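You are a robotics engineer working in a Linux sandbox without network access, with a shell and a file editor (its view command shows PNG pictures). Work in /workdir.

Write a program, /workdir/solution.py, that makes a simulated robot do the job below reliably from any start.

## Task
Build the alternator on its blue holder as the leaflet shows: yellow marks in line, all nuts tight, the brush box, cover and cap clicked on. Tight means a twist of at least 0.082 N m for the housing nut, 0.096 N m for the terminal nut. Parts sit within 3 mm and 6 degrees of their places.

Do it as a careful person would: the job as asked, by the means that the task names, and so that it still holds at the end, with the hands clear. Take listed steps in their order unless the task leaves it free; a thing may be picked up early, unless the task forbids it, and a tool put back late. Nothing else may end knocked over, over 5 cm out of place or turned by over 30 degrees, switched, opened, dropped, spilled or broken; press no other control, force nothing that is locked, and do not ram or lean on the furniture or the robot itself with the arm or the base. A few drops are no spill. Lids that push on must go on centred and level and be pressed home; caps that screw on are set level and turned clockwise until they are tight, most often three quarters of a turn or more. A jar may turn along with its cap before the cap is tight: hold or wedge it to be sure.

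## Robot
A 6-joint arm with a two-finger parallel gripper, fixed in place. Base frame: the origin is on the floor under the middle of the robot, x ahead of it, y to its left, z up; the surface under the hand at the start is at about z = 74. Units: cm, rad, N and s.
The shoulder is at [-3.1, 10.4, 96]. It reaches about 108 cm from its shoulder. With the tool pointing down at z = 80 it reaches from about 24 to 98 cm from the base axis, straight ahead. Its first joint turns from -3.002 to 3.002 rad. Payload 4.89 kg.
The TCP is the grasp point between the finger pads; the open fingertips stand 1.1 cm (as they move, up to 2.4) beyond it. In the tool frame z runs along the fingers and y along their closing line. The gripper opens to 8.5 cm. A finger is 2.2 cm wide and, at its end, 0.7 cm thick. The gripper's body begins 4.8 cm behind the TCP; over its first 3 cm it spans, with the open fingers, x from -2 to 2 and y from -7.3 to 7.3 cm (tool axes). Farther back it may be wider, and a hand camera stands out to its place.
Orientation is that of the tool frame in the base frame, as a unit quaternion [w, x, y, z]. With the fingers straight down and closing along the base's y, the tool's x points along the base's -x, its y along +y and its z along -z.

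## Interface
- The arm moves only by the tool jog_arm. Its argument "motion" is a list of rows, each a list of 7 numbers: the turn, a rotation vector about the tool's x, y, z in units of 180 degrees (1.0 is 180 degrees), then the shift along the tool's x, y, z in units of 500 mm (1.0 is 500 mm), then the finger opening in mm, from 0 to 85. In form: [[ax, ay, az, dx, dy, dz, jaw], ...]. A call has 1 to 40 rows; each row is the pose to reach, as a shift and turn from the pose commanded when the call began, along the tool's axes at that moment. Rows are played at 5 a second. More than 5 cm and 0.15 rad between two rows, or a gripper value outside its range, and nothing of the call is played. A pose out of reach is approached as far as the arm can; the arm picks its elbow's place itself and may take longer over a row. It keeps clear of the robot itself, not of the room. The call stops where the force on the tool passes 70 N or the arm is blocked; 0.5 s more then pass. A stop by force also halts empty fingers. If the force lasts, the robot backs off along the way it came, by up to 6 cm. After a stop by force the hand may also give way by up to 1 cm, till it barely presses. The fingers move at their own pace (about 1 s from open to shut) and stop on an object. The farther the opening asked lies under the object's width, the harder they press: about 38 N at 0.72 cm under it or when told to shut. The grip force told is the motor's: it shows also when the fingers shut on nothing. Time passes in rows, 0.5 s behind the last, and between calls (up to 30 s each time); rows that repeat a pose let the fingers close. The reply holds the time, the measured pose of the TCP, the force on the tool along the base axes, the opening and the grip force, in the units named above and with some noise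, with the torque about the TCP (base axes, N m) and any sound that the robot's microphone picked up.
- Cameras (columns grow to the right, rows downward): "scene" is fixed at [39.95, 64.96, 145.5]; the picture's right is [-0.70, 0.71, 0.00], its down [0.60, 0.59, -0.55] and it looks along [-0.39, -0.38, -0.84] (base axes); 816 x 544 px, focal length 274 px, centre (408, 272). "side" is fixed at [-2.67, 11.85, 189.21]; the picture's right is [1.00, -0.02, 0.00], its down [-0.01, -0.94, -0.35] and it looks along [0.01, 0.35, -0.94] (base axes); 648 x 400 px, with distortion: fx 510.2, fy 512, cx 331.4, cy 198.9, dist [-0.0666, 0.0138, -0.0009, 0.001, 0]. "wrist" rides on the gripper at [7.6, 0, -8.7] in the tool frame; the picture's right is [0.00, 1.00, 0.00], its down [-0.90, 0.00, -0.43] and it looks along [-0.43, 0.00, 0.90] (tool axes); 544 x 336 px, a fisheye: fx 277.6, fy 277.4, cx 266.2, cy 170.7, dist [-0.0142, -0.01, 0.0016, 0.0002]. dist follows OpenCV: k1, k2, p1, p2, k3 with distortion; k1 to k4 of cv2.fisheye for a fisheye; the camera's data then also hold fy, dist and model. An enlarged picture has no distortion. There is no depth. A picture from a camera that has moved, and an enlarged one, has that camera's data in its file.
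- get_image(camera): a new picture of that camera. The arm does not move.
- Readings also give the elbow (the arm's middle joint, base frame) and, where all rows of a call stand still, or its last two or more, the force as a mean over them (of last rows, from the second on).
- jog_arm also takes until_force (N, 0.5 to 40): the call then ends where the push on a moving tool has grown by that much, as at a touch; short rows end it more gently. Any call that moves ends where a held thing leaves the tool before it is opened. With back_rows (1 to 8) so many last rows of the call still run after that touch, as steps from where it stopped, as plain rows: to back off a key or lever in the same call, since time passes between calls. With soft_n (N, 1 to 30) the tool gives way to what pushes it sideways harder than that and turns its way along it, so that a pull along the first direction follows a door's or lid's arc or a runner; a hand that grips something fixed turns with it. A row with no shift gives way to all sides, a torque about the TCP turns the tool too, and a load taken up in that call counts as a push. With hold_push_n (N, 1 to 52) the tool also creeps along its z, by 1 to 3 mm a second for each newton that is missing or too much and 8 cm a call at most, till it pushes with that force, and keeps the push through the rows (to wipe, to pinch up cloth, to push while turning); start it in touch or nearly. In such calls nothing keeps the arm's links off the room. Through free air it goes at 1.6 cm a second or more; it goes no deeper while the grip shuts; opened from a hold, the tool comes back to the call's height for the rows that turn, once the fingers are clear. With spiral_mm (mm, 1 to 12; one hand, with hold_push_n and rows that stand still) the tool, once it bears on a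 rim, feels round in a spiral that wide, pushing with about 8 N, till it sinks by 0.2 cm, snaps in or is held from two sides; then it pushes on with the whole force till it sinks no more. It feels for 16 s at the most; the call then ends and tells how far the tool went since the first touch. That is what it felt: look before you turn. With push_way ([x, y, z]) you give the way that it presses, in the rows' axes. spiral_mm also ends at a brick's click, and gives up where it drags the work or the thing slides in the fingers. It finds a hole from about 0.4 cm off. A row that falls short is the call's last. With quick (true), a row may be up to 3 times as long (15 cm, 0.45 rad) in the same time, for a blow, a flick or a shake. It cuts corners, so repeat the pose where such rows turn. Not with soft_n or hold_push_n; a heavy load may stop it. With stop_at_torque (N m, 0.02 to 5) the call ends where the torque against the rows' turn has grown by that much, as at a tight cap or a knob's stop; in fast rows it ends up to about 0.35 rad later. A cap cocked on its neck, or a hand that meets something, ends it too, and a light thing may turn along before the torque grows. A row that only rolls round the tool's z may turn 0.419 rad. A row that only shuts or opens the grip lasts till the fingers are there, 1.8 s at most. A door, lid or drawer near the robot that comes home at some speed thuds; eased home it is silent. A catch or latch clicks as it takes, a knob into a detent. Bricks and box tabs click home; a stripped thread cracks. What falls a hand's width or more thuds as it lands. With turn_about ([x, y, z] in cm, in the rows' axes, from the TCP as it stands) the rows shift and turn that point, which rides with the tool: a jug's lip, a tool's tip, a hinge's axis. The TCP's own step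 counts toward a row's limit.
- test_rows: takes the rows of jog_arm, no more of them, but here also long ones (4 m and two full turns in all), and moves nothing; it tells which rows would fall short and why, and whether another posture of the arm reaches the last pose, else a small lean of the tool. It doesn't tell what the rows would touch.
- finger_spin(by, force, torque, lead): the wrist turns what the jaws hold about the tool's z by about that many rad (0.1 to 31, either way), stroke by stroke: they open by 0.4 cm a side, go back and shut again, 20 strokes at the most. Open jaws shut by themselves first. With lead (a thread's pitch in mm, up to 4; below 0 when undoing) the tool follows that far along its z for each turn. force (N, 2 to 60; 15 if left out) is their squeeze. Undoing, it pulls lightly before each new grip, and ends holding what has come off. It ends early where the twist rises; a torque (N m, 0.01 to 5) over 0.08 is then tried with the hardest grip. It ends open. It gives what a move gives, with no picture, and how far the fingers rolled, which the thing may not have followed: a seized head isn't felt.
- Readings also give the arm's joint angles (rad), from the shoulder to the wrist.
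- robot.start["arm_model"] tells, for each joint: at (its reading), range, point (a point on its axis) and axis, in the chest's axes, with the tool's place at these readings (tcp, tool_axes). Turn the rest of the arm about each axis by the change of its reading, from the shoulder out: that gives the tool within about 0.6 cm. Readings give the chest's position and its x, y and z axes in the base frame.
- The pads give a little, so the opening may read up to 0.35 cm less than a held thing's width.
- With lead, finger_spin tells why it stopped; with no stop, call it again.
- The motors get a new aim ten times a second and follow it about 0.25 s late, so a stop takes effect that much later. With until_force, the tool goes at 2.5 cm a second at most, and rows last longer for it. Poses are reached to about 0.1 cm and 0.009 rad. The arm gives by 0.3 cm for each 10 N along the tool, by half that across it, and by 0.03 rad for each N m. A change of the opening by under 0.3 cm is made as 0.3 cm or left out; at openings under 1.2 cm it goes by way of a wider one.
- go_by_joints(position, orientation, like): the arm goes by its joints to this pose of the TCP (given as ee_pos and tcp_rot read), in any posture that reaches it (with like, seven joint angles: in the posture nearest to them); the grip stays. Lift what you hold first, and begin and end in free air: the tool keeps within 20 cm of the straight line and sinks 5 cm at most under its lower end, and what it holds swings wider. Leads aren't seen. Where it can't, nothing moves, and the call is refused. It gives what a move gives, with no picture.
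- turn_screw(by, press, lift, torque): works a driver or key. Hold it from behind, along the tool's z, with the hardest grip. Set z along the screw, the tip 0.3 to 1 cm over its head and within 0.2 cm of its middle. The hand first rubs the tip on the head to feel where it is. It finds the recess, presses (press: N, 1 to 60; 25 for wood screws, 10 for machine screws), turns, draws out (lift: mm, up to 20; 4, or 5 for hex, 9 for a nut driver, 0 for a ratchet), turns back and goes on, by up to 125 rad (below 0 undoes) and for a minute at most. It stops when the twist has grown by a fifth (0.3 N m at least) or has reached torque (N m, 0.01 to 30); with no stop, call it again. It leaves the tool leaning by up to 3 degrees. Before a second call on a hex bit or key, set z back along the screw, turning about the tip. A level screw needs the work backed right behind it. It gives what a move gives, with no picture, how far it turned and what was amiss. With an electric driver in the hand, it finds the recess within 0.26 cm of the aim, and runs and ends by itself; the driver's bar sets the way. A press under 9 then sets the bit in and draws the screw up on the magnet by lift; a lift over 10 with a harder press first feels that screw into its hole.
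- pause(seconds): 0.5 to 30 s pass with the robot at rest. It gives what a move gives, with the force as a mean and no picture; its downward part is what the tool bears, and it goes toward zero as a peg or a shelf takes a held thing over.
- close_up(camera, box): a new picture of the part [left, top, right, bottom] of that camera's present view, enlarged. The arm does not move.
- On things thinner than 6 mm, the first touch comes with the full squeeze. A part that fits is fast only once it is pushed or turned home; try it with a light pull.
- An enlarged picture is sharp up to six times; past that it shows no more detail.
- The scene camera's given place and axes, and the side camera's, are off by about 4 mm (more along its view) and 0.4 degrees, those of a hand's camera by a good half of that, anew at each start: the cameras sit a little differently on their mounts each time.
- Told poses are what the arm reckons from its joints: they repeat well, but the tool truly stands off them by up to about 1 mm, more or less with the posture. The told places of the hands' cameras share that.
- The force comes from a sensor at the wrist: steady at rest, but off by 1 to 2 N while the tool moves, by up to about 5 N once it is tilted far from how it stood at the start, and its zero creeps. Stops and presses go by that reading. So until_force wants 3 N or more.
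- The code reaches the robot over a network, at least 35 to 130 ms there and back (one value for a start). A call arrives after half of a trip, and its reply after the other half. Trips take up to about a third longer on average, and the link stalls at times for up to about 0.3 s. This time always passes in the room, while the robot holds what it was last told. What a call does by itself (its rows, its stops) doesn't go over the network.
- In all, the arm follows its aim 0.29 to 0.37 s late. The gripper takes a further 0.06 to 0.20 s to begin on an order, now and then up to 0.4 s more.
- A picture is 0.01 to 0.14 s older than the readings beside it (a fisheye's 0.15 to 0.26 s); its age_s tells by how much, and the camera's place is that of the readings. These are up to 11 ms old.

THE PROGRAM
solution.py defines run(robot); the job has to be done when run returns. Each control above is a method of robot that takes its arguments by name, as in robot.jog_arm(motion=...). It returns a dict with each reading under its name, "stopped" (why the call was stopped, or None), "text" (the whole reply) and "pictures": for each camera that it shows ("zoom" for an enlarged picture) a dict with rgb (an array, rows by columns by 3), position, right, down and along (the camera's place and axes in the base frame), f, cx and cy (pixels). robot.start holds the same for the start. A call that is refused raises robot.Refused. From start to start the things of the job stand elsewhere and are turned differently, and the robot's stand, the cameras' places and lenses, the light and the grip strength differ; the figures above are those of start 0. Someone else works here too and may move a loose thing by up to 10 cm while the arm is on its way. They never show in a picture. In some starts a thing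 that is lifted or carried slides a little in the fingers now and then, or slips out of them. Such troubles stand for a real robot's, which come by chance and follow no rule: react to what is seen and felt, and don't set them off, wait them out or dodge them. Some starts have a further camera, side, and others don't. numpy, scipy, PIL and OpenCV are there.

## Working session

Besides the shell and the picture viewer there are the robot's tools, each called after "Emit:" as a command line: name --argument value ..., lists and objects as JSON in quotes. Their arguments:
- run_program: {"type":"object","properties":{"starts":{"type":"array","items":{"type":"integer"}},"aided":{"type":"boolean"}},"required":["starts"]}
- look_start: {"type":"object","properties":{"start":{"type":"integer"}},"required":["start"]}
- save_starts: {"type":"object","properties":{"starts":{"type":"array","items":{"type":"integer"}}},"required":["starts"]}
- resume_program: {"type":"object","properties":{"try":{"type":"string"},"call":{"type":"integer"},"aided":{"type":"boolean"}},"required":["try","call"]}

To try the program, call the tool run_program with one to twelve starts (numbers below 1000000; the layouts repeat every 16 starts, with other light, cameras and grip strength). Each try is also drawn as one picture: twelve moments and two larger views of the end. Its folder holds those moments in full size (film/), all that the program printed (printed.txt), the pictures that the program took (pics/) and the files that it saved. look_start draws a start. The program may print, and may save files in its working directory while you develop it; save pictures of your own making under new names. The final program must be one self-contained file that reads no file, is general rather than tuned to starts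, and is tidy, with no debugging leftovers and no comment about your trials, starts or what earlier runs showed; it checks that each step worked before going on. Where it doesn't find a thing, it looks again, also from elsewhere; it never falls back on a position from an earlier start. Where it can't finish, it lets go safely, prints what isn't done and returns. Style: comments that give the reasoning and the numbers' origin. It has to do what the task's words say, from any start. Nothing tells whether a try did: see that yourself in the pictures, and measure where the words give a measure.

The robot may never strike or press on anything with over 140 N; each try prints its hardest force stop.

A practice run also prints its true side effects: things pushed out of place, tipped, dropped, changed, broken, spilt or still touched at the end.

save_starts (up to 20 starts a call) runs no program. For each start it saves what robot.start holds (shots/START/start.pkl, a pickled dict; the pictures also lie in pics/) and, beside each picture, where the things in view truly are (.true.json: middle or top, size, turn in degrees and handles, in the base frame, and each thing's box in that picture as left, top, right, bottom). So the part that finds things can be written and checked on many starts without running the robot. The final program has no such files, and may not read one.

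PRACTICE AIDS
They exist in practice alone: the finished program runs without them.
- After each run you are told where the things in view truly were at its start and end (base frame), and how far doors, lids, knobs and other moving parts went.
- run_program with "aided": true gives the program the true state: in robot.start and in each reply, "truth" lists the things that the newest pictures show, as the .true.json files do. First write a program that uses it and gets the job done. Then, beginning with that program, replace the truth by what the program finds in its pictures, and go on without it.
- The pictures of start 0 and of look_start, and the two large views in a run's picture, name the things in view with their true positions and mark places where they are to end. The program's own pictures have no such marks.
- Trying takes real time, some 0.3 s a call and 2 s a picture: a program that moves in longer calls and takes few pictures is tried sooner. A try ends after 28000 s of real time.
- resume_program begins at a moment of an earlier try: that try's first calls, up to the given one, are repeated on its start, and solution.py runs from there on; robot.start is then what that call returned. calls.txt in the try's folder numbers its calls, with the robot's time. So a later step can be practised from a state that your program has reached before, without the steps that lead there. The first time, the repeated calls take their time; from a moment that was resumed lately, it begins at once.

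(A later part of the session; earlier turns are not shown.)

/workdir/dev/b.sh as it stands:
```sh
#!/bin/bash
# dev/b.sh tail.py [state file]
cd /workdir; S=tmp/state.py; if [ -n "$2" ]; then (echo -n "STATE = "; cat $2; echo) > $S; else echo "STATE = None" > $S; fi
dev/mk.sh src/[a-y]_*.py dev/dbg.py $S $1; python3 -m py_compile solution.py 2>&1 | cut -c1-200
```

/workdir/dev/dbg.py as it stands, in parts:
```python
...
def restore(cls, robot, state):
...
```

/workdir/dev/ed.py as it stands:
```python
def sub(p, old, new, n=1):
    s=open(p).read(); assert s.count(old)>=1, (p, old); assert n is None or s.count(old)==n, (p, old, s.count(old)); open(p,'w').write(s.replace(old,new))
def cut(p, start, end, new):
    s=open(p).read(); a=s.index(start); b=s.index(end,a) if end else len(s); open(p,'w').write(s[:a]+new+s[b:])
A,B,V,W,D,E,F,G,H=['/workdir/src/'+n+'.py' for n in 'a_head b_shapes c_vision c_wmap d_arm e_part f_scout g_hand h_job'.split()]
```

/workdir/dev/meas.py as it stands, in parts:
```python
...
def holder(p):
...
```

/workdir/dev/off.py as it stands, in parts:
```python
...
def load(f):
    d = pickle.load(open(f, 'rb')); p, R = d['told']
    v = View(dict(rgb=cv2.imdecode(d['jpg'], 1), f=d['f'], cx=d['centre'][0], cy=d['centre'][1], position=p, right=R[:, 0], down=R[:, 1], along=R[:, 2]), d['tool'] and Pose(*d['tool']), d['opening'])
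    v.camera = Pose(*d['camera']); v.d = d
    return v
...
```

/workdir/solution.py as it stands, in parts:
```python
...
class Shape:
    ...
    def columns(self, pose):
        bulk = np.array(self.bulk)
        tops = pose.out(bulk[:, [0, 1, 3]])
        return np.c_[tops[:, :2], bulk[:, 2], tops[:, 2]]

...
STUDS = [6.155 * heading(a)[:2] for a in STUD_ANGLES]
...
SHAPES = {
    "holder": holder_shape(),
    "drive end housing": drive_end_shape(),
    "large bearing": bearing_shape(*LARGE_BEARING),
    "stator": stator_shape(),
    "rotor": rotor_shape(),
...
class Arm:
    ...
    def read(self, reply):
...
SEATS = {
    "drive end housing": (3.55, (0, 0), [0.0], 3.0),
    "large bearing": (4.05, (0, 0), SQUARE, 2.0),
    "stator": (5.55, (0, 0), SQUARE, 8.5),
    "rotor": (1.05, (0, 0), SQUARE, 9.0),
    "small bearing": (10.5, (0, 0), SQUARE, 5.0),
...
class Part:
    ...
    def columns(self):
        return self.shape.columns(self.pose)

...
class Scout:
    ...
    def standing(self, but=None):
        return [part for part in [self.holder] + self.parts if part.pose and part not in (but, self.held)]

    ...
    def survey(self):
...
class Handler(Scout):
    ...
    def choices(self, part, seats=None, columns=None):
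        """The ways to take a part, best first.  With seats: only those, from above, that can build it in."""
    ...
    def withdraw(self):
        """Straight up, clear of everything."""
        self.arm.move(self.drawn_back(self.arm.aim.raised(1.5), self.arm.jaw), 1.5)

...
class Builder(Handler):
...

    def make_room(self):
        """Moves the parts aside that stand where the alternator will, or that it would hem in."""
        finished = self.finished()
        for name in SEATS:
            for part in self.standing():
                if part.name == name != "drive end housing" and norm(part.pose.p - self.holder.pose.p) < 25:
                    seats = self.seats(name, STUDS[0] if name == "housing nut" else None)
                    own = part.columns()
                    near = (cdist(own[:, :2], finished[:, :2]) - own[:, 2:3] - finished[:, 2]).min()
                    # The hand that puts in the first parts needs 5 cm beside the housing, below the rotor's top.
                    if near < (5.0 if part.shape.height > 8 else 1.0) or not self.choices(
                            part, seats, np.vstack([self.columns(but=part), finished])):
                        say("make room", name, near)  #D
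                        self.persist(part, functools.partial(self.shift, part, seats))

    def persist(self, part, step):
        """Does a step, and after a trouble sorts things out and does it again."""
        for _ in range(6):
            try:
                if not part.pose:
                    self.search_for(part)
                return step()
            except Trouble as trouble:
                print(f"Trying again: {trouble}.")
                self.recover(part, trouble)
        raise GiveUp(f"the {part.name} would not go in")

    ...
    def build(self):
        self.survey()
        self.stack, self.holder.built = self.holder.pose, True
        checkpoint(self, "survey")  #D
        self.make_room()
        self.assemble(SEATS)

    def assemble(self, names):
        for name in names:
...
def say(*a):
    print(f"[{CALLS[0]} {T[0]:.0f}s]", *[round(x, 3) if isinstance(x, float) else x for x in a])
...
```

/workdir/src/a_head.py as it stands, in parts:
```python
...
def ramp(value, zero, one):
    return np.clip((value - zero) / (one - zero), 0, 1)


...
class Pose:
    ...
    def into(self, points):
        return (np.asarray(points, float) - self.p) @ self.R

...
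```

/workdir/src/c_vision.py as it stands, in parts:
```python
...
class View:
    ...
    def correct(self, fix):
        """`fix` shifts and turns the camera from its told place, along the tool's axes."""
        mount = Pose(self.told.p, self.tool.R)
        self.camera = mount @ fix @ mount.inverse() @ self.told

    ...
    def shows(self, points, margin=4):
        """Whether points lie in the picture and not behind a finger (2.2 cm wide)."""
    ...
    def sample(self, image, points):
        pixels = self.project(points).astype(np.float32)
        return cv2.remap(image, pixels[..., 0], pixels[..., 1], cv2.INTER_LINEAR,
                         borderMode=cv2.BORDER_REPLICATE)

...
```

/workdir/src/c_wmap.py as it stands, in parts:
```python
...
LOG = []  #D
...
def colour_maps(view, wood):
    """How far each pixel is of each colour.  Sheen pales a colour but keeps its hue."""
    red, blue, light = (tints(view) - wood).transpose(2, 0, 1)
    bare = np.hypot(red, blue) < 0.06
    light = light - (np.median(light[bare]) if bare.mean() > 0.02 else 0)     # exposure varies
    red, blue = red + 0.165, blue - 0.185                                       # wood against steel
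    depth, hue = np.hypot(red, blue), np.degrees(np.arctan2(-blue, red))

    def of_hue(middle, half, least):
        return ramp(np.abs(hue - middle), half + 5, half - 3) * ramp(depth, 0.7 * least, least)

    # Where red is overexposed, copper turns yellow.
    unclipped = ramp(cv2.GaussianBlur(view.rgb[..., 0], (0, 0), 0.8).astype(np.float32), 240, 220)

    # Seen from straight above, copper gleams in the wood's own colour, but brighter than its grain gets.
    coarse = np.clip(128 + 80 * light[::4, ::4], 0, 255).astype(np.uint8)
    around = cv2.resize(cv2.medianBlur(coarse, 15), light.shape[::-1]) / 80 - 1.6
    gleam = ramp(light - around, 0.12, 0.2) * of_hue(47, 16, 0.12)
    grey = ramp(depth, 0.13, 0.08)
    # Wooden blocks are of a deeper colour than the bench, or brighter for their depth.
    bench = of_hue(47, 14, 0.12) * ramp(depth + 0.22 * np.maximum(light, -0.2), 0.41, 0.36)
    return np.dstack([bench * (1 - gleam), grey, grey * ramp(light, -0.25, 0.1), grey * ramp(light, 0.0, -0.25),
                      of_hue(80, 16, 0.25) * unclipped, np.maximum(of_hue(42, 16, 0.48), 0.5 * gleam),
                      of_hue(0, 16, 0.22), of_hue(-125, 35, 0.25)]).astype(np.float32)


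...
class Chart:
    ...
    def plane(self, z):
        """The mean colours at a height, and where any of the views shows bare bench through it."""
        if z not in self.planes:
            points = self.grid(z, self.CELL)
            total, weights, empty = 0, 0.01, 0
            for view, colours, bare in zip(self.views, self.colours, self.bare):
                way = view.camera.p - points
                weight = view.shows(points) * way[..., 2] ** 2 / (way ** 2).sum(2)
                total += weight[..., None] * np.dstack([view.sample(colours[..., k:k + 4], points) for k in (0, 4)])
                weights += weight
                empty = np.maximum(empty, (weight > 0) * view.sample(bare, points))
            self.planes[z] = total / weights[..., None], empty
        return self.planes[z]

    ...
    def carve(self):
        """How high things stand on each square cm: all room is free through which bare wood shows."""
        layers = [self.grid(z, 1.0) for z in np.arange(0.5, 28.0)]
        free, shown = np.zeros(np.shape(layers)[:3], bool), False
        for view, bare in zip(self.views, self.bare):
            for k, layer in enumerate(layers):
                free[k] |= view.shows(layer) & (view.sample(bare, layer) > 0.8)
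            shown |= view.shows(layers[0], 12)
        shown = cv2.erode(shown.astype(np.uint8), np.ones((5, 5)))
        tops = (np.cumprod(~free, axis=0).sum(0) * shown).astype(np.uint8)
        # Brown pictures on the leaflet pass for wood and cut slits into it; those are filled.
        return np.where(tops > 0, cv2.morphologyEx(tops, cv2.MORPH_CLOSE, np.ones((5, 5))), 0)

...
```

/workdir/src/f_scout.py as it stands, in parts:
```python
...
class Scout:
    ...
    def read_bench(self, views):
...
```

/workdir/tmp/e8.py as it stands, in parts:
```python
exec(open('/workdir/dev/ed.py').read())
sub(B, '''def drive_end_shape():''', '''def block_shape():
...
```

```bash
cd /workdir; cat > tmp/e1.py <<'E'
exec(open('/workdir/dev/ed.py').read())
cut(H,"    def make_room(self):","    def persist(",'''    def hemmed_in(self, part, seats):
        """Whether a part stands where the alternator will, or so near that it could not be taken then."""
        finished, own = self.finished(), part.columns()
        near = (cdist(own[:, :2], finished[:, :2]) - own[:, 2:3] - finished[:, 2]).min()
        # The hand that puts in the first parts needs 5 cm beside the housing, below the rotor's top.
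        return near < (5.0 if SHAPES[part.name].height > 8 else 1.0) or near < 20 and not self.choices(
            part, seats, np.vstack([self.columns(but=part), finished]))

    def make_room(self):
        """Moves the parts aside that are hemmed in.  One that has toppled is first stood up."""
        for name in list(SEATS)[1:]:
            seats = self.seats(name, STUDS[0] if name == "housing nut" else None)
            for part in 2 * [part for part in self.standing() if part.name == name]:
                if self.hemmed_in(part, seats):
                    say("make room", name)  #D
                    self.persist(part, functools.partial(self.shift, part, seats))

''')
sub(H,'''        self.survey()
        self.stack,''','''        try:
            self.survey()
        except Trouble as trouble:
            print(f"Looking again: {trouble}.")
            self.withdraw()
            self.survey()
        self.stack,''')
E
python3 tmp/e1.py; dev/b.sh dev/r0.py; cat dev/mk.sh; tail -5 solution.py
```

```text
#!/bin/bash
cd /workdir; cat "$@" > solution.py; true
    return [(x["centre"], x.get("turn")) for x in t or [] if name in x["name"]]


STATE = None
```

Emit:
run_program --starts '[40,41,42,43,44,45,46,47]' --aided true

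```text
start 40: the simulator could not run this start; take another

start 41: the program ran to its end; ended at 1529 s after 811 calls; force stops 0; side effects: none; picture: runs/033_start41/film.png
truly, at the start (base frame, cm): drive end housing middle [45.9, 14.4, 78.9], turned 10.0 degrees; large bearing middle [48.0, -2.9, 74.5], turned 64.0 degrees; wound stator middle [42.8, 46.4, 76.2], turned -58.0 degrees; small rotor middle [69.2, 4.9, 80.9], turned -163.0 degrees; small bearing middle [31.6, -17.8, 74.4], turned -130.0 degrees; bearing sleeve middle [54.2, -7.4, 74.5], turned 102.0 degrees; slip ring housing middle [76.7, 43.6, 79.0], turned -45.0 degrees; small rectifier middle [70.3, -13.0, 75.0], turned -90.0 degrees; blue regulator middle [50.5, -27.5, 75.0], turned 14.0 degrees; terminal bush middle [67.6, -39.9, 75.2], turned 99.0 degrees; housing nut middle [33.4, 2.8, 74.5], turned 141.0 degrees; housing nut middle [61.1, -14.6, 74.5], turned 51.0 degrees; housing nut middle [43.6, -10.6, 74.5], turned 40.0 degrees; housing nut middle [60.0, -34.4, 74.5], turned -129.0 degrees; brush box middle [51.0, 3.3, 75.0], turned -158.0 degrees; end cover middle [79.1, -31.0, 76.3], turned 44.0 degrees
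truly, at the end (base frame, cm): drive end housing middle [61.6, 7.2, 82.5], turned -90.0 degrees; large bearing middle [61.6, 7.5, 78.6], turned 82.0 degrees; wound stator middle [61.7, 7.5, 81.8], turned -102.0 degrees; small rotor middle [61.6, 7.5, 81.9], turned -164.0 degrees; small bearing middle [61.6, 7.5, 85.0], turned -69.0 degrees; bearing sleeve middle [61.7, 7.5, 85.0], turned 119.0 degrees; slip ring housing middle [61.7, 7.5, 87.5], turned -90.0 degrees; small rectifier middle [62.9, 7.5, 87.1], turned -90.0 degrees; blue regulator middle [58.1, 7.5, 87.1], turned 90.0 degrees; terminal bush middle [60.4, 4.1, 89.2], turned 80.0 degrees; housing nut middle [66.0, 11.8, 86.6], turned -80.0 degrees; housing nut middle [66.0, 3.1, 86.6], turned 137.0 degrees; housing nut middle [57.9, 12.3, 86.6], turned 164.0 degrees; housing nut middle [57.9, 2.6, 86.6], turned -175.0 degrees; brush box middle [61.0, 7.5, 88.2], turned -91.0 degrees; end cover middle [61.7, 7.5, 88.4], turned -91.0 degrees
0s] gripped terminal nut 1.4 [-0.05  0.13  0.  ] [ 0.019 -0.007 -0.037] lean 0.0
[732 1360s] grip terminal nut [ 48.761 -32.976  74.099] 2.55 tilt 0.001 sup 0.95 d=[ 0.01   0.054 -0.001] r=[ 0.     0.001 -0.01 ]
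[737 1373s] hand terminal nut [60.512  4.016 95.358] 0.905 tilt 0.002 sup 0.96 d=[0. 0. 0.] r=[0. 0. 0.]
[739 1375s] stud stud [60.356  4.044 92.577] 0.0 tilt 0.000 sup 0.98 d=[-0.087 -0.034  0.   ] r=[-0.  0.  0.]
[741 1379s] lowered depth 0.772 tips 17.415 F [ 0.3  0.4 -0.2] T [0.01 0.09 0.  ] w 1.4 stopped in row 9: the force on 
[742 1383s]   stroke 5.29 z 16.896 w 1.4 F [-0.3  0.5  4.2] T 0.0  
[744 1392s]   stroke 5.23 z 16.792 w 1.4 F [ 1.2  0.1 -0.8] T 0.0  
[746 1401s]   stroke 5.24 z 16.688 w 1.4 F [1.4 2.6 0.8] T 0.02  
[748 1411s]   stroke 5.23 z 16.584 w 1.4 F [1.  0.2 0. ] T -0.02  
[750 1420s]   stroke 5.23 z 16.480 w 1.4 F [ 0.9  0.  -0.5] T 0.01  
[752 1429s]   stroke 5.24 z 16.376 w 1.4 F [0.2 0.1 0.8] T 0.0  
[754 1438s]   stroke 5.23 z 16.272 w 1.4 F [ 0.8 -0.7  0.1] T -0.02  
[756 1445s]   stroke 1.10 z 16.250 w 1.4 F [0.4 0.  0.1] T -0.13 stopped in row 5: the torque grew by the 
[764 1455s] CONFIRM terminal nut [ 3.345 -1.343 16.372] off [0.04  0.031 0.116] tilt 0.007 yaw 0.002 sup [0.674 0.685 0.517 0.49 ]
[772 1470s]   stroke 0.20 z 16.322 w 1.4 F [0.3 0.8 0. ] T 0.2  
[773 1471s]   stroke 0.05 z 16.321 w 1.4 F [0.8 0.2 0.2] T 0.22  
[773 1471s] tight terminal nut -0.007 [0.    0.207 0.227] 0.249
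[781 1481s] CONFIRM terminal nut [ 3.321 -1.391 16.345] off [-0.008  0.055  0.018] tilt 0.006 yaw 0.027 sup [0.669 0.637 0.533 0.478]
Done: terminal nut.
[785 1488s] look cap [ 72.028 -20.53   74.108] -0.0 tilt 0.000 sup 0.94 
[788 1495s] gripped cap 1.48 [0.34 0.4  0.06] [0.022 0.    0.055] lean 0.0
[789 1495s] grip cap [ 72.053 -20.553  74.073] 1.832 tilt 0.001 sup 0.91 d=[ 0.029 -0.017  0.036] r=[-0.    -0.001  0.   ]
[793 1502s] hand cap [60.462  4.058 95.523] 1.189 tilt 0.006 sup 0.92 d=[0. 0. 0.] r=[0. 0. 0.]
[795 1504s] stud stud [60.371  4.08  92.577] -0.0 tilt 0.000 sup 0.89 d=[-0.072  0.001  0.   ] r=[-0. -0. -0.]
[797 1508s] lowered depth 0.186 tips 18.127 F [ 0.   0.2 -0.3] T [ 0.01  0.01 -0.01] w 1.48 stopped in row 7: the force on 
[798 1510s] SOUND heard: snap
[798 1510s] pressed depth -0.224 tips 17.717 F [-3.66  0.64 16.15] T [0.06 0.17 0.  ] w 1.48  snap
[807 1522s] CONFIRM cap [ 3.362 -1.345 17.455] off [ 0.022 -0.023  0.028] tilt 0.002 yaw -0.000 sup [0.61  0.597 0.62  0.398]
Done: cap.
The alternator is built.

start 42: the simulator could not run this start; take another

start 43: the program ran to its end; ended at 1676 s after 854 calls; force stops 0; side effects: none; picture: runs/033_start43/film.png
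truly, at the start (base frame, cm): drive end housing middle [52.3, 11.9, 78.9], turned 83.0 degrees; large bearing middle [52.2, -1.3, 74.5], turned -14.0 degrees; wound stator middle [47.7, 33.3, 76.2], turned 15.0 degrees; small rotor middle [65.8, 15.4, 80.9], turned 8.0 degrees; small bearing middle [49.7, -50.5, 74.4], turned 56.0 degrees; bearing sleeve middle [38.7, -3.8, 74.5], turned -116.0 degrees; slip ring housing middle [70.2, 29.4, 79.0], turned 160.0 degrees; small rectifier middle [70.3, -31.6, 75.0], turned 8.0 degrees; blue regulator middle [53.4, -19.8, 75.0], turned 71.0 degrees; terminal bush middle [49.3, -37.6, 75.2], turned 81.0 degrees; housing nut middle [62.6, -36.9, 74.5], turned 175.0 degrees; housing nut middle [54.9, -25.8, 74.5], turned -110.0 degrees; housing nut middle [43.2, -11.3, 74.5], turned 102.0 degrees; housing nut middle [49.9, -12.5, 74.5], turned -111.0 degrees; brush box middle [62.7, -48.7, 75.0], turned -72.0 degrees; end cover middle [78.2, -44.7, 76.3], turned -125.0 degrees
truly, at the end (base frame, cm): drive end housing middle [61.7, -7.8, 82.5], turned -90.0 degrees; large bearing middle [61.7, -7.5, 78.6], turned 26.0 degrees; wound stator middle [61.7, -7.5, 81.8], turned -29.0 degrees; small rotor middle [61.6, -7.6, 81.9], turned -20.0 degrees; small bearing middle [61.6, -7.5, 85.0], turned 57.0 degrees; bearing sleeve middle [61.7, -7.5, 85.0], turned -130.0 degrees; slip ring housing middle [61.7, -7.5, 87.5], turned -91.0 degrees; small rectifier middle [63.0, -7.5, 87.1], turned -90.0 degrees; blue regulator middle [58.1, -7.5, 87.1], turned 90.0 degrees; terminal bush middle [60.3, -10.9, 89.2], turned 104.0 degrees; housing nut middle [57.9, -12.4, 86.6], turned -176.0 degrees; housing nut middle [57.9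, -2.7, 86.6], turned 44.0 degrees; housing nut middle [66.0, -11.9, 86.6], turned -101.0 degrees; brush box middle [61.0, -7.5, 88.2], turned -89.0 degrees; end cover middle [61.7, -7.5, 88.4], turned -90.0 degrees; terminal nut middle [60.3, -10.9, 90.9], turned 16.0 degrees
15 0.009] r=[ 0.     0.    -0.003]
[778 1513s] hand terminal nut [ 60.447 -10.849  95.276] 0.641 tilt 0.001 sup 0.94 d=[0. 0. 0.] r=[0. 0. 0.]
[780 1515s] stud stud [ 60.375 -10.887  92.477] -0.0 tilt 0.000 sup 1.00 d=[ 0.02  -0.064  0.   ] r=[-0. -0. -0.]
[782 1519s] lowered depth 0.789 tips 17.475 F [-0.3  0.   0.2] T [-0.01  0.01  0.01] w 1.39 stopped in row 9: the force on 
[783 1523s]   stroke 5.30 z 16.914 w 1.39 F [0.1 0.3 2.6] T 0.01  
[785 1533s]   stroke 5.24 z 16.810 w 1.39 F [3.1 2.9 0. ] T -0.01  
[787 1542s]   stroke 5.23 z 16.706 w 1.39 F [ 0.7 -1.1 -2.7] T -0.02  
[789 1552s]   stroke 5.24 z 16.602 w 1.39 F [2.9 2.6 2.3] T 0.0  
[791 1562s]   stroke 5.23 z 16.497 w 1.39 F [3.8 2.8 0.1] T 0.01  
[793 1571s]   stroke 5.24 z 16.393 w 1.39 F [ 3.6  2.1 -0.1] T 0.0  
[795 1581s]   stroke 5.24 z 16.289 w 1.39 F [2.4 3.  0.3] T 0.01  
[797 1589s]   stroke 1.03 z 16.268 w 1.39 F [0.7 0.  0.3] T -0.09 stopped in row 5: the torque grew by the 
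[805 1600s] CONFIRM terminal nut [ 3.345 -1.339 16.392] off [-0.007  0.012  0.117] tilt 0.002 yaw 0.007 sup [0.749 0.752 0.575 0.545]
[813 1615s]   stroke 0.20 z 16.341 w 1.39 F [ 0.2 -0.5  1. ] T 0.16  
[814 1616s]   stroke 0.05 z 16.340 w 1.39 F [-0.2 -0.2  0.4] T 0.15  
[815 1618s]   stroke 0.05 z 16.339 w 1.39 F [-0.1  0.2  0.9] T 0.17  
[816 1619s]   stroke 0.05 z 16.338 w 1.45 F [-0.1  0.   1.4] T 0.19  
[816 1619s] tight terminal nut -0.003 [0.    0.163 0.153 0.173 0.193] 0.349
[824 1630s] CONFIRM terminal nut [ 3.356 -1.316 16.396] off [0.016 0.002 0.051] tilt 0.006 yaw 0.029 sup [0.7   0.692 0.58  0.506]
Done: terminal nut.
[828 1636s] look cap [ 63.665 -23.46   74.006] 0.0 tilt 0.000 sup 0.92 
[831 1643s] gripped cap 1.48 [0.43 0.25 1.32] [-0.025 -0.03  -0.023] lean 0.0
[832 1643s] grip cap [ 63.617 -23.52   73.953] 1.571 tilt 0.002 sup 0.90 d=[0.06  0.049 0.054] r=[-0.001 -0.002 -0.001]
[836 1650s] hand cap [ 60.366 -10.839  95.426] 1.192 tilt 0.001 sup 0.86 d=[0. 0. 0.] r=[0. 0. 0.]
[838 1651s] stud stud [ 60.346 -10.934  92.476] 0.0 tilt 0.000 sup 0.86 d=[-0.009 -0.111 -0.   ] r=[-0. -0.  0.]
[840 1656s] lowered depth 0.210 tips 18.067 F [ 0.2 -0.2  1.3] T [ 0.01 -0.03 -0.02] w 1.48 stopped in row 7: the force on 
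[841 1658s] SOUND heard: snap
[841 1658s] pressed depth 0.080 tips 17.937 F [-2.64  1.51 16.94] T [ 0.04  0.04 -0.02] w 1.48  snap
[850 1671s] CONFIRM cap [ 3.349 -1.329 17.515] off [0.032 0.055 0.088] tilt 0.004 yaw 0.000 sup [0.779 0.784 0.779 0.467]
Done: cap.
The alternator is built.

start 44: the simulator could not run this start; take another

start 45: the program ran to its end; ended at 1703 s after 906 calls; force stops 0; side effects: none; picture: runs/033_start45/film.png
truly, at the start (base frame, cm): drive end housing middle [24.0, 65.4, 78.9], turned 85.0 degrees; large bearing middle [33.2, 42.7, 74.5], turned -147.0 degrees; wound stator middle [1.7, 69.9, 76.2], turned 108.0 degrees; small rotor middle [42.1, 49.3, 80.9], turned 137.0 degrees; small bearing middle [93.9, 41.7, 74.4], turned -98.0 degrees; bearing sleeve middle [26.9, 47.5, 74.5], turned 22.0 degrees; slip ring housing middle [37.4, 86.5, 79.0], turned 116.0 degrees; small rectifier middle [65.9, 42.7, 75.0], turned -154.0 degrees; blue regulator middle [49.8, 16.4, 75.0], turned -3.0 degrees; terminal bush middle [52.9, 34.3, 75.2], turned -63.0 degrees; housing nut middle [56.5, 62.3, 74.5], turned 158.0 degrees; housing nut middle [76.6, 21.0, 74.5], turned 153.0 degrees; housing nut middle [56.8, 45.2, 74.5], turned 142.0 degrees; housing nut middle [58.6, 27.2, 74.5], turned 61.0 degrees; brush box middle [47.7, 37.4, 75.0], turned 97.0 degrees; end cover middle [80.1, 38.8, 76.3], turned -62.0 degrees
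truly, at the end (base frame, cm): drive end housing middle [49.2, 52.3, 82.5], turned -45.0 degrees; large bearing middle [49.0, 52.5, 78.6], turned -143.0 degrees; wound stator middle [49.0, 52.5, 81.8], turned 64.0 degrees; small rotor middle [49.0, 52.5, 81.9], turned 135.0 degrees; small bearing middle [48.9, 52.5, 85.0], turned -79.0 degrees; bearing sleeve middle [49.0, 52.5, 85.0], turned 7.0 degrees; slip ring housing middle [49.0, 52.5, 87.5], turned -45.0 degrees; small rectifier middle [49.9, 53.4, 87.1], turned -45.0 degrees; blue regulator middle [46.4, 50.0, 87.1], turned -45.0 degrees; terminal bush middle [50.4, 49.3, 89.2], turned -56.0 degrees; housing nut middle [55.1, 52.5, 86.6], turned -13.0 degrees; housing nut middle [49.7, 46.4, 86.6], turned 106.0 degrees; housing nut middle [42.9, 53.2, 86.6], turned -93.0 degrees; housing nut middle [49.0, 58.6, 86.6], turned -46.0 degrees; brush box middle [48.5, 52.0, 88.2], turned -44.0 degrees; end cover middle [49.0, 52.5, 88.4], turned -45.0 degrees
 0.96 d=[0.004 0.041 0.001] r=[ 0.     0.    -0.004]
[830 1547s] hand terminal nut [50.417 49.336 95.244] 1.711 tilt 0.002 sup 0.94 d=[0. 0. 0.] r=[0. 0. 0.]
[832 1549s] stud stud [50.332 49.264 92.457] 0.0 tilt 0.000 sup 0.98 d=[-0.05  -0.004  0.   ] r=[ 0. -0.  0.]
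[834 1553s] lowered depth 0.768 tips 17.505 F [0.5 0.1 0.3] T [ 0.07 -0.03  0.01] w 1.4 stopped in row 9: the force on 
[835 1557s]   stroke 5.30 z 16.892 w 1.4 F [ 0.6 -2.5  3. ] T 0.03  
[837 1566s]   stroke 5.25 z 16.788 w 1.4 F [ 1.7 -3.   0.2] T 0.03  
[839 1576s]   stroke 5.23 z 16.684 w 1.4 F [-1.5 -4.5 -0.1] T 0.0  
[841 1585s]   stroke 5.24 z 16.580 w 1.4 F [-0.9 -4.2  0.1] T 0.02  
[843 1594s]   stroke 5.24 z 16.476 w 1.4 F [-0.4 -4.1  0. ] T 0.02  
[845 1603s]   stroke 5.23 z 16.372 w 1.4 F [-1.  -4.5  0.4] T 0.02  
[847 1612s]   stroke 5.23 z 16.267 w 1.4 F [-1.2 -4.9  0.1] T 0.02  
[849 1619s]   stroke 1.02 z 16.247 w 1.4 F [-0.4  0.3  0.3] T -0.08 stopped in row 5: the torque grew by the 
[857 1629s] CONFIRM terminal nut [ 3.284 -1.247 16.401] off [0.039 0.058 0.153] tilt 0.007 yaw -0.000 sup [0.84  0.835 0.536 0.535]
[865 1644s]   stroke 0.19 z 16.356 w 1.4 F [0.4 0.2 0.5] T 0.15  
[866 1645s]   stroke 0.05 z 16.355 w 1.4 F [-0.2  0.   0.2] T 0.17  
[867 1646s]   stroke 0.05 z 16.354 w 1.4 F [ 0.1 -0.2 -0.1] T 0.2  
[868 1647s]   stroke 0.05 z 16.353 w 1.4 F [ 0.  -0.3  0.4] T 0.22  
[868 1647s] tight terminal nut 0.027 [0.    0.123 0.143 0.173 0.193] 0.35
[876 1657s] CONFIRM terminal nut [ 3.309 -1.245 16.449] off [0.058 0.041 0.095] tilt 0.002 yaw 0.009 sup [0.841 0.834 0.513 0.458]
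Done: terminal nut.
[880 1664s] look cap [69.093 25.462 73.979] -0.0 tilt 0.000 sup 0.90 
[883 1671s] gripped cap 1.48 [-0.09 -0.2   0.25] [ 0.037 -0.042  0.014] lean 0.0
[884 1671s] grip cap [69.12  25.486 73.972] 2.356 tilt 0.001 sup 0.87 d=[ 0.002 -0.036  0.007] r=[-0.001 -0.     0.   ]
[888 1678s] hand cap [50.387 49.252 95.429] 1.973 tilt 0.001 sup 0.84 d=[0. 0. 0.] r=[0. 0. 0.]
[890 1680s] stud stud [50.378 49.296 92.457] -0.0 tilt 0.000 sup 0.86 d=[-0.005  0.028  0.   ] r=[-0.  0. -0.]
[892 1684s] lowered depth 0.262 tips 18.127 F [-0.1 -0.7  1.2] T [ 0.11 -0.03  0.01] w 1.48 stopped in row 7: the force on 
[893 1686s] SOUND heard: snap
[893 1686s] pressed depth 0.123 tips 17.987 F [-2.56 -2.4  17.  ] T [-0.02  0.02  0.  ] w 1.48  snap
[902 1698s] CONFIRM cap [ 3.309 -1.238 17.549] off [0.017 0.015 0.128] tilt 0.001 yaw 0.000 sup [0.644 0.651 0.655 0.43 ]
Done: cap.
The alternator is built.

start 46: the program ran to its end; ended at 1602 s after 777 calls; force stops 0; side effects: none; picture: runs/033_start46/film.png
truly, at the start (base frame, cm): drive end housing middle [41.7, 25.0, 78.9], turned -132.0 degrees; large bearing middle [69.2, 49.5, 74.5], turned 97.0 degrees; wound stator middle [42.2, 72.9, 76.2], turned -18.0 degrees; small rotor middle [54.2, 53.0, 80.9], turned 179.0 degrees; small bearing middle [56.1, 5.6, 74.4], turned -137.0 degrees; bearing sleeve middle [54.3, 11.1, 74.5], turned -30.0 degrees; slip ring housing middle [37.8, 43.7, 79.0], turned -158.0 degrees; small rectifier middle [70.9, 24.4, 75.0], turned -115.0 degrees; blue regulator middle [79.7, 11.7, 75.0], turned 74.0 degrees; terminal bush middle [92.7, 38.7, 75.2], turned 143.0 degrees; housing nut middle [47.8, 39.1, 74.5], turned 89.0 degrees; housing nut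 middle [68.5, -1.4, 74.5], turned 141.0 degrees; housing nut middle [72.4, 7.6, 74.5], turned 91.0 degrees; housing nut middle [54.1, 28.4, 74.5], turned -99.0 degrees; brush box middle [86.5, 13.9, 75.0], turned 75.0 degrees; end cover middle [102.3, 28.5, 76.3], turned 140.0 degrees
truly, at the end (base frame, cm): drive end housing middle [59.8, 41.6, 82.5], turned -45.0 degrees; large bearing middle [59.6, 41.9, 78.6], turned 52.0 degrees; wound stator middle [59.6, 41.8, 81.8], turned -48.0 degrees; small rotor middle [59.6, 41.8, 81.9], turned 170.0 degrees; small bearing middle [59.5, 41.8, 85.0], turned -62.0 degrees; bearing sleeve middle [59.6, 41.8, 85.0], turned 1.0 degrees; slip ring housing middle [59.6, 41.8, 87.5], turned -46.0 degrees; small rectifier middle [60.5, 42.7, 87.1], turned -45.0 degrees; blue regulator middle [57.1, 39.2, 87.1], turned 135.0 degrees; terminal bush middle [60.9, 38.5, 89.2], turned 154.0 degrees; housing nut middle [65.7, 41.8, 86.6], turned -148.0 degrees; housing nut middle [60.3, 35.7, 86.6], turned 173.0 degrees; housing nut middle [59.6, 48.0, 86.6], turned 131.0 degrees; housing nut middle [53.5, 42.6, 86.6], turned 24.0 degrees; brush box middle [59.1, 41.3, 88.2], turned -45.0 degrees; end cover middle [59.6, 41.8, 88.4], turned -45.0 degrees
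 gripped terminal nut 1.4 [ 1.06 -0.99 -0.19] [-0.037 -0.01   0.04 ] lean 0.0
[699 1432s] grip terminal nut [80.496  3.382 74.14 ] -0.312 tilt 0.001 sup 0.97 d=[0.021 0.005 0.012] r=[-0.     0.001  0.006]
[703 1440s] hand terminal nut [61.045 38.508 95.378] 1.493 tilt 0.003 sup 0.92 d=[0. 0. 0.] r=[0. 0. 0.]
[705 1442s] stud stud [61.003 38.486 92.607] -0.0 tilt 0.000 sup 1.00 d=[-0.037 -0.07   0.   ] r=[-0. -0. -0.]
[707 1446s] lowered depth 0.781 tips 17.535 F [ 1.5 -0.8 -0.3] T [0.2  0.14 0.05] w 1.4 stopped in row 9: the force on 
[708 1450s]   stroke 5.31 z 16.905 w 1.4 F [ 0.6 -0.6  4.6] T 0.02  
[710 1459s]   stroke 5.23 z 16.801 w 1.4 F [ 0.8 -1.1  0.1] T 0.04  
[712 1470s]   stroke 5.23 z 16.697 w 1.4 F [ 0.7 -1.2 -0.2] T 0.01  
[714 1479s]   stroke 5.25 z 16.593 w 1.4 F [ 1.  -1.  -0.4] T 0.05  
[716 1488s]   stroke 5.24 z 16.488 w 1.4 F [-0.7 -3.4  0.7] T 0.04  
[718 1498s]   stroke 5.24 z 16.384 w 1.4 F [-0.9 -3.4 -0.2] T 0.04  
[720 1508s]   stroke 5.23 z 16.280 w 1.4 F [ 1.1 -0.8 -2. ] T -0.01  
[722 1516s]   stroke 1.03 z 16.260 w 1.4 F [ 1.3 -0.3  0.7] T -0.03 stopped in row 5: the torque grew by the 
[730 1527s] CONFIRM terminal nut [ 3.341 -1.343 16.379] off [0.026 0.066 0.114] tilt 0.007 yaw 0.018 sup [0.843 0.84  0.544 0.521]
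[738 1541s]   stroke 0.20 z 16.330 w 1.4 F [ 0.9 -0.9 -0.4] T 0.19  
[739 1542s]   stroke 0.04 z 16.329 w 1.4 F [ 0.9 -1.2  0.1] T 0.21  
[739 1542s] tight terminal nut 0.023 [0.    0.167 0.187] 0.249
[747 1553s] CONFIRM terminal nut [ 3.362 -1.375 16.404] off [0.018 0.029 0.07 ] tilt 0.004 yaw 0.001 sup [0.756 0.755 0.596 0.568]
Done: terminal nut.
[751 1560s] look cap [65.861  4.323 74.135] 0.0 tilt 0.000 sup 0.90 
[754 1568s] gripped cap 1.48 [ 0.79 -0.58  0.25] [-0.001  0.017  0.028] lean 0.0
[755 1568s] grip cap [65.927  4.319 74.098] 2.094 tilt 0.002 sup 0.89 d=[ 0.037 -0.056  0.037] r=[0.002 0.    0.   ]
[759 1576s] hand cap [61.013 38.553 95.604] 1.975 tilt 0.005 sup 0.91 d=[0. 0. 0.] r=[0. 0. 0.]
[761 1577s] stud stud [61.022 38.497 92.607] 0.0 tilt 0.000 sup 0.84 d=[-0.018 -0.058  0.   ] r=[ 0. -0.  0.]
[763 1582s] SOUND heard: snap
[763 1582s] lowered depth 0.137 tips 18.007 F [ 1.3 -2.5 -2.1] T [0.13 0.19 0.03] w 1.48 stopped in row 7: the force on snap
[764 1584s] pressed depth -0.202 tips 17.667 F [-2.58 -3.41 15.5 ] T [0.08 0.26 0.06] w 1.48  
[773 1596s] CONFIRM cap [ 3.34  -1.345 17.496] off [0.004 0.052 0.071] tilt 0.003 yaw -0.000 sup [0.834 0.83  0.827 0.46 ]
Done: cap.
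The alternator is built.

start 47: the simulator could not run this start; take another
```

```bash
cd /workdir; ls -d runs/033*; for s in 40 42 44 47; do ls runs/033_start$s 2>/dev/null | wc -l; tail -3 runs/033_start$s/printed.txt 2>/dev/null; done; free -g; df -h /workdir | tail -1; du -sh runs; grep -h "Trying\|make room\|missing" runs/033*/printed.txt
```

```text
runs/033_start40
runs/033_start41
runs/033_start42
runs/033_start43
runs/033_start44
runs/033_start45
runs/033_start46
runs/033_start47
22
[29 30s] block [-17.353   9.448   0.   ] 1.0
[29 30s] missing ['rotor']
[44 76s] calibrated [0.925, 0.79] [ 61.576 -12.432  73.966] -1.565 [ 0.043  0.339 -0.275] [-0.     0.    -0.004]
18
[22 26s] block [-17.489   9.54    0.035] 1.0
[22 26s] missing []
[38 70s] calibrated [0.9, 0.767] [45.376 48.975 74.047] -0.785 [ 0.001 -0.017 -0.049] [-0.002 -0.006 -0.002]
18
[20 26s] block [-17.665   9.617   0.039] 0.928
[20 26s] missing []
[35 70s] calibrated [0.907, 0.773] [55.934 38.332 74.007] -0.778 [-0.151 -0.006  0.379] [ 0.    -0.    -0.006]
20
[24 31s] block [-17.467   9.468   0.027] 0.983
[24 31s] missing []
[39 77s] calibrated [0.907, 0.765] [45.39  48.978 74.057] -0.782 [ 0.152 -0.15  -0.083] [-0.004  0.001 -0.005]
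               total        used        free      shared  buff/cache   available
Mem:               3           0           3           0           0           3
Swap:              0           0           0
/dev/vda        252G  4.0G   78G   5% /
2.5G	runs
[29 30s] missing ['rotor']
[26 28s] missing []
[41 61s] missing []
[42 81s] make room rotor
[22 26s] missing []
[25 30s] missing []
[40 66s] missing []
[41 86s] make room large bearing
Trying again: the fingers did not get the slip ring housing.
Trying again: the slip ring housing is not where it was.
[20 26s] missing []
[22 26s] missing []
[38 75s] missing []
[39 94s] make room rotor
[55 123s] make room housing nut
Trying again: the arm did not get through: stopped in row 5: the held thing left the tool; the commanded pose is now the measured one.
[21 26s] missing []
[36 72s] missing []
[37 87s] make room rotor
[24 31s] missing []
```

```bash
cd /workdir; dmesg 2>/dev/null | tail -8; ls runs/033_start40; cat > tmp/m1.py <<'E'
import resource
exec(open('/workdir/dev/off.py').read()); exec(open('/workdir/dev/dbg.py').read())
def mem(t): print(t, resource.getrusage(resource.RUSAGE_SELF).ru_maxrss//1024, 'MB')
class R:
    start=pickle.load(open('/workdir/shots/10/start.pkl','rb'))
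mem('start')
run='/workdir/runs/033_start41'
w=restore(Builder,R,eval(open(glob.glob(f'{run}/state_*survey.txt')[0]).read()))
views=[load(f) for f in sorted(glob.glob(f'{run}/s00[12]*.pk'))]
print(len(views), views[0].rgb.shape); mem('views')
t=time.time(); w.read_bench(views); mem('read'); print(time.time()-t)
w.read_bench(views); mem('read')
E
python3 tmp/m1.py
```

```text
pics
printed.txt
s0029_00.pk
s0029_01.pk
s0029_02.pk
s0029_03.pk
s0029_04.pk
s0029_05.pk
s0029_06.pk
s0029_07.pk
s0029_08.pk
s0029_09.pk
s0029_10.pk
s0029_11.pk
s0029_12.pk
s0029_13.pk
s0029_14.pk
s0029_15.pk
solution.py
trace.pk
v0003_holder_holder.jpg
v0003_holder_holder.pk
start 83 MB
14 (544, 544, 3)
views 161 MB
[42 0s] block [-17.684   9.7     0.013] 0.848
[42 0s] missing ['rotor']
read 553 MB
10.254792213439941
[42 0s] block [-17.684   9.7     0.013] 0.848
[42 0s] missing ['rotor']
read 646 MB
```

```bash
cd /workdir; cat > tmp/e1.py <<'E'
exec(open('/workdir/dev/ed.py').read())
sub(W,'''    """How far each pixel is of each colour.  Sheen pales a colour but keeps its hue."""''','''    """How far each pixel is of each colour, from 0 to 255.  Sheen pales a colour but keeps its hue."""''')
sub(W,'''    return np.dstack([bench * (1 - gleam), grey, grey * ramp(light, -0.25, 0.1), grey * ramp(light, 0.0, -0.25),
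                      of_hue(80, 16, 0.25) * unclipped, np.maximum(of_hue(42, 16, 0.48), 0.5 * gleam),
                      of_hue(0, 16, 0.22), of_hue(-125, 35, 0.25)]).astype(np.float32)
''','''    maps = [bench * (1 - gleam), grey, grey * ramp(light, -0.25, 0.1), grey * ramp(light, 0.0, -0.25),
            of_hue(80, 16, 0.25) * unclipped, np.maximum(of_hue(42, 16, 0.48), 0.5 * gleam),
            of_hue(0, 16, 0.22), of_hue(-125, 35, 0.25)]
    return np.dstack([np.uint8(255 * share) for share in maps])
''')
sub(W,'''            total, weights, empty = 0, 0.01, 0
''','''            total, weights, empty = np.zeros((*points.shape[:2], 8), np.float32), 0.01, 0
''')
sub(W,"weight = view.shows(points) * way[..., 2] ** 2 / (way ** 2).sum(2)","weight = np.float32(view.shows(points) * way[..., 2] ** 2 / (way ** 2).sum(2))")
sub(W,"            self.planes[z] = total / weights[..., None], empty\n        return self.planes[z]","            self.planes[z] = np.uint8(total / weights[..., None]), empty\n        return [image / np.float32(255) for image in self.planes[z]]")
sub(W,"(view.sample(bare, layer) > 0.8)","(view.sample(bare, layer) > 0.8 * 255)")
sub(W,"empty = np.maximum(empty, (weight > 0) * view.sample(bare, points))","empty = np.maximum(empty, view.sample(bare, points) * (weight > 0))")
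E
python3 tmp/e1.py; cat >> tmp/m1.py <<'E'
for l in LOG:
    if l[0]=='rotor': print(l[:4], w.holder.pose.into(l[4]))
LOG.clear()
for v in views: v.correct(w.eye.fix)
w.read_bench(views); mem('read')
for l in LOG:
    if l[0]=='rotor': print(l[:4], w.holder.pose.into(l[4]))
E
python3 tmp/m1.py
```

```text
start 83 MB
14 (544, 544, 3)
views 161 MB
[42 0s] block [-17.684   9.7     0.013] 0.848
[42 0s] missing ['rotor']
read 346 MB
9.621215105056763
[42 0s] block [-17.684   9.7     0.013] 0.848
[42 0s] missing ['rotor']
read 448 MB
('rotor', 0.0, 0.9388169050216675, 0.0) [-57.9  29.3   0. ]
('rotor', 0.0, 0.9285075664520264, 0.0) [-57.9  25.7  -0. ]
('rotor', 0.0, 0.9008266925811768, 0.0) [-57.9  22.1   0. ]
('rotor', 0.0, 0.8678207397460938, np.float64(0.10201428085565567)) [-57.9  18.5  -0. ]
('rotor', 0.0, 0.8580648899078369, np.float64(0.08915289491415024)) [-57.9  14.9  -0. ]
('rotor', 0.0, 0.8139190673828125, np.float64(0.18526965379714966)) [-57.9  11.3   0. ]
('rotor', 0.0, 0.7986568808555603, np.float64(0.06724237650632858)) [-57.9   2.1  -0. ]
('rotor', 0.0, 0.7728626132011414, np.float64(0.08980999141931534)) [-57.9  -1.5  -0. ]
('rotor', 0.0, 0.761704683303833, np.float64(0.06735706329345703)) [-57.9   7.7  -0. ]
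('rotor', 0.0, 0.7355506420135498, np.float64(0.10239660739898682)) [-57.9  -5.1   0. ]
('rotor', 0.0, 0.7073470950126648, np.float64(0.17549362778663635)) [ 29.1 -36.9  -0. ]
('rotor', 0.0, 0.6260390281677246, np.float64(0.1411525160074234)) [-57.9  -8.7  -0. ]
('rotor', 0.0, 0.9388169050216675, 0.0) [-57.9  29.3   0. ]
('rotor', 0.0, 0.9285075664520264, 0.0) [-57.9  25.7  -0. ]
('rotor', 0.0, 0.9008266925811768, 0.0) [-57.9  22.1   0. ]
('rotor', 0.0, 0.8678207397460938, np.float64(0.10201428085565567)) [-57.9  18.5  -0. ]
('rotor', 0.0, 0.8580648899078369, np.float64(0.08915289491415024)) [-57.9  14.9  -0. ]
('rotor', 0.0, 0.8139190673828125, np.float64(0.18526965379714966)) [-57.9  11.3   0. ]
('rotor', 0.0, 0.7986568808555603, np.float64(0.06724237650632858)) [-57.9   2.1  -0. ]
('rotor', 0.0, 0.7728626132011414, np.float64(0.08980999141931534)) [-57.9  -1.5  -0. ]
('rotor', 0.0, 0.761704683303833, np.float64(0.06735706329345703)) [-57.9   7.7  -0. ]
('rotor', 0.0, 0.7355506420135498, np.float64(0.10239660739898682)) [-57.9  -5.1   0. ]
('rotor', 0.0, 0.7073470950126648, np.float64(0.17549362778663635)) [ 29.1 -36.9  -0. ]
('rotor', 0.0, 0.6260390281677246, np.float64(0.1411525160074234)) [-57.9  -8.7  -0. ]
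[42 0s] block [-17.511   9.703   0.006] 1.0
[42 0s] missing []
read 448 MB
('rotor', 0.0, 0.9229828715324402, 0.0) [-57.9  28.7   0. ]
('rotor', 0.0, 0.8985040187835693, 0.0) [-57.9  25.1   0. ]
('rotor', 0.0, 0.7999246120452881, 0.0) [-57.9  21.5  -0. ]
('rotor', 0.0, 0.7819064259529114, np.float64(0.08253280073404312)) [-57.9  16.9   0. ]
('rotor', 0.0, 0.7761403322219849, np.float64(0.2029273808002472)) [-57.9  11.9  -0. ]
('rotor', 0.0, 0.7346391081809998, np.float64(0.156494140625)) [-57.9   8.3   0. ]
('rotor', 0.0, 0.7225221991539001, np.float64(0.060128942131996155)) [-57.9   2.5  -0. ]
('rotor', 0.0, 0.7209517955780029, np.float64(0.10491729527711868)) [-57.9  -6.1  -0. ]
('rotor', 0.0, 0.719996988773346, np.float64(0.1041238084435463)) [-57.9  -1.9  -0. ]
('rotor', 0.0, 0.6425049304962158, 0.0) [-57.9  32.3  -0. ]
('rotor', 0.0, 0.6413535475730896, np.float64(0.1825321614742279)) [ 28.9 -37.3  -0. ]
('rotor', 0.0, 0.6349396109580994, np.float64(0.7804929316043854)) [ 2.5  7.1 -0. ]
```

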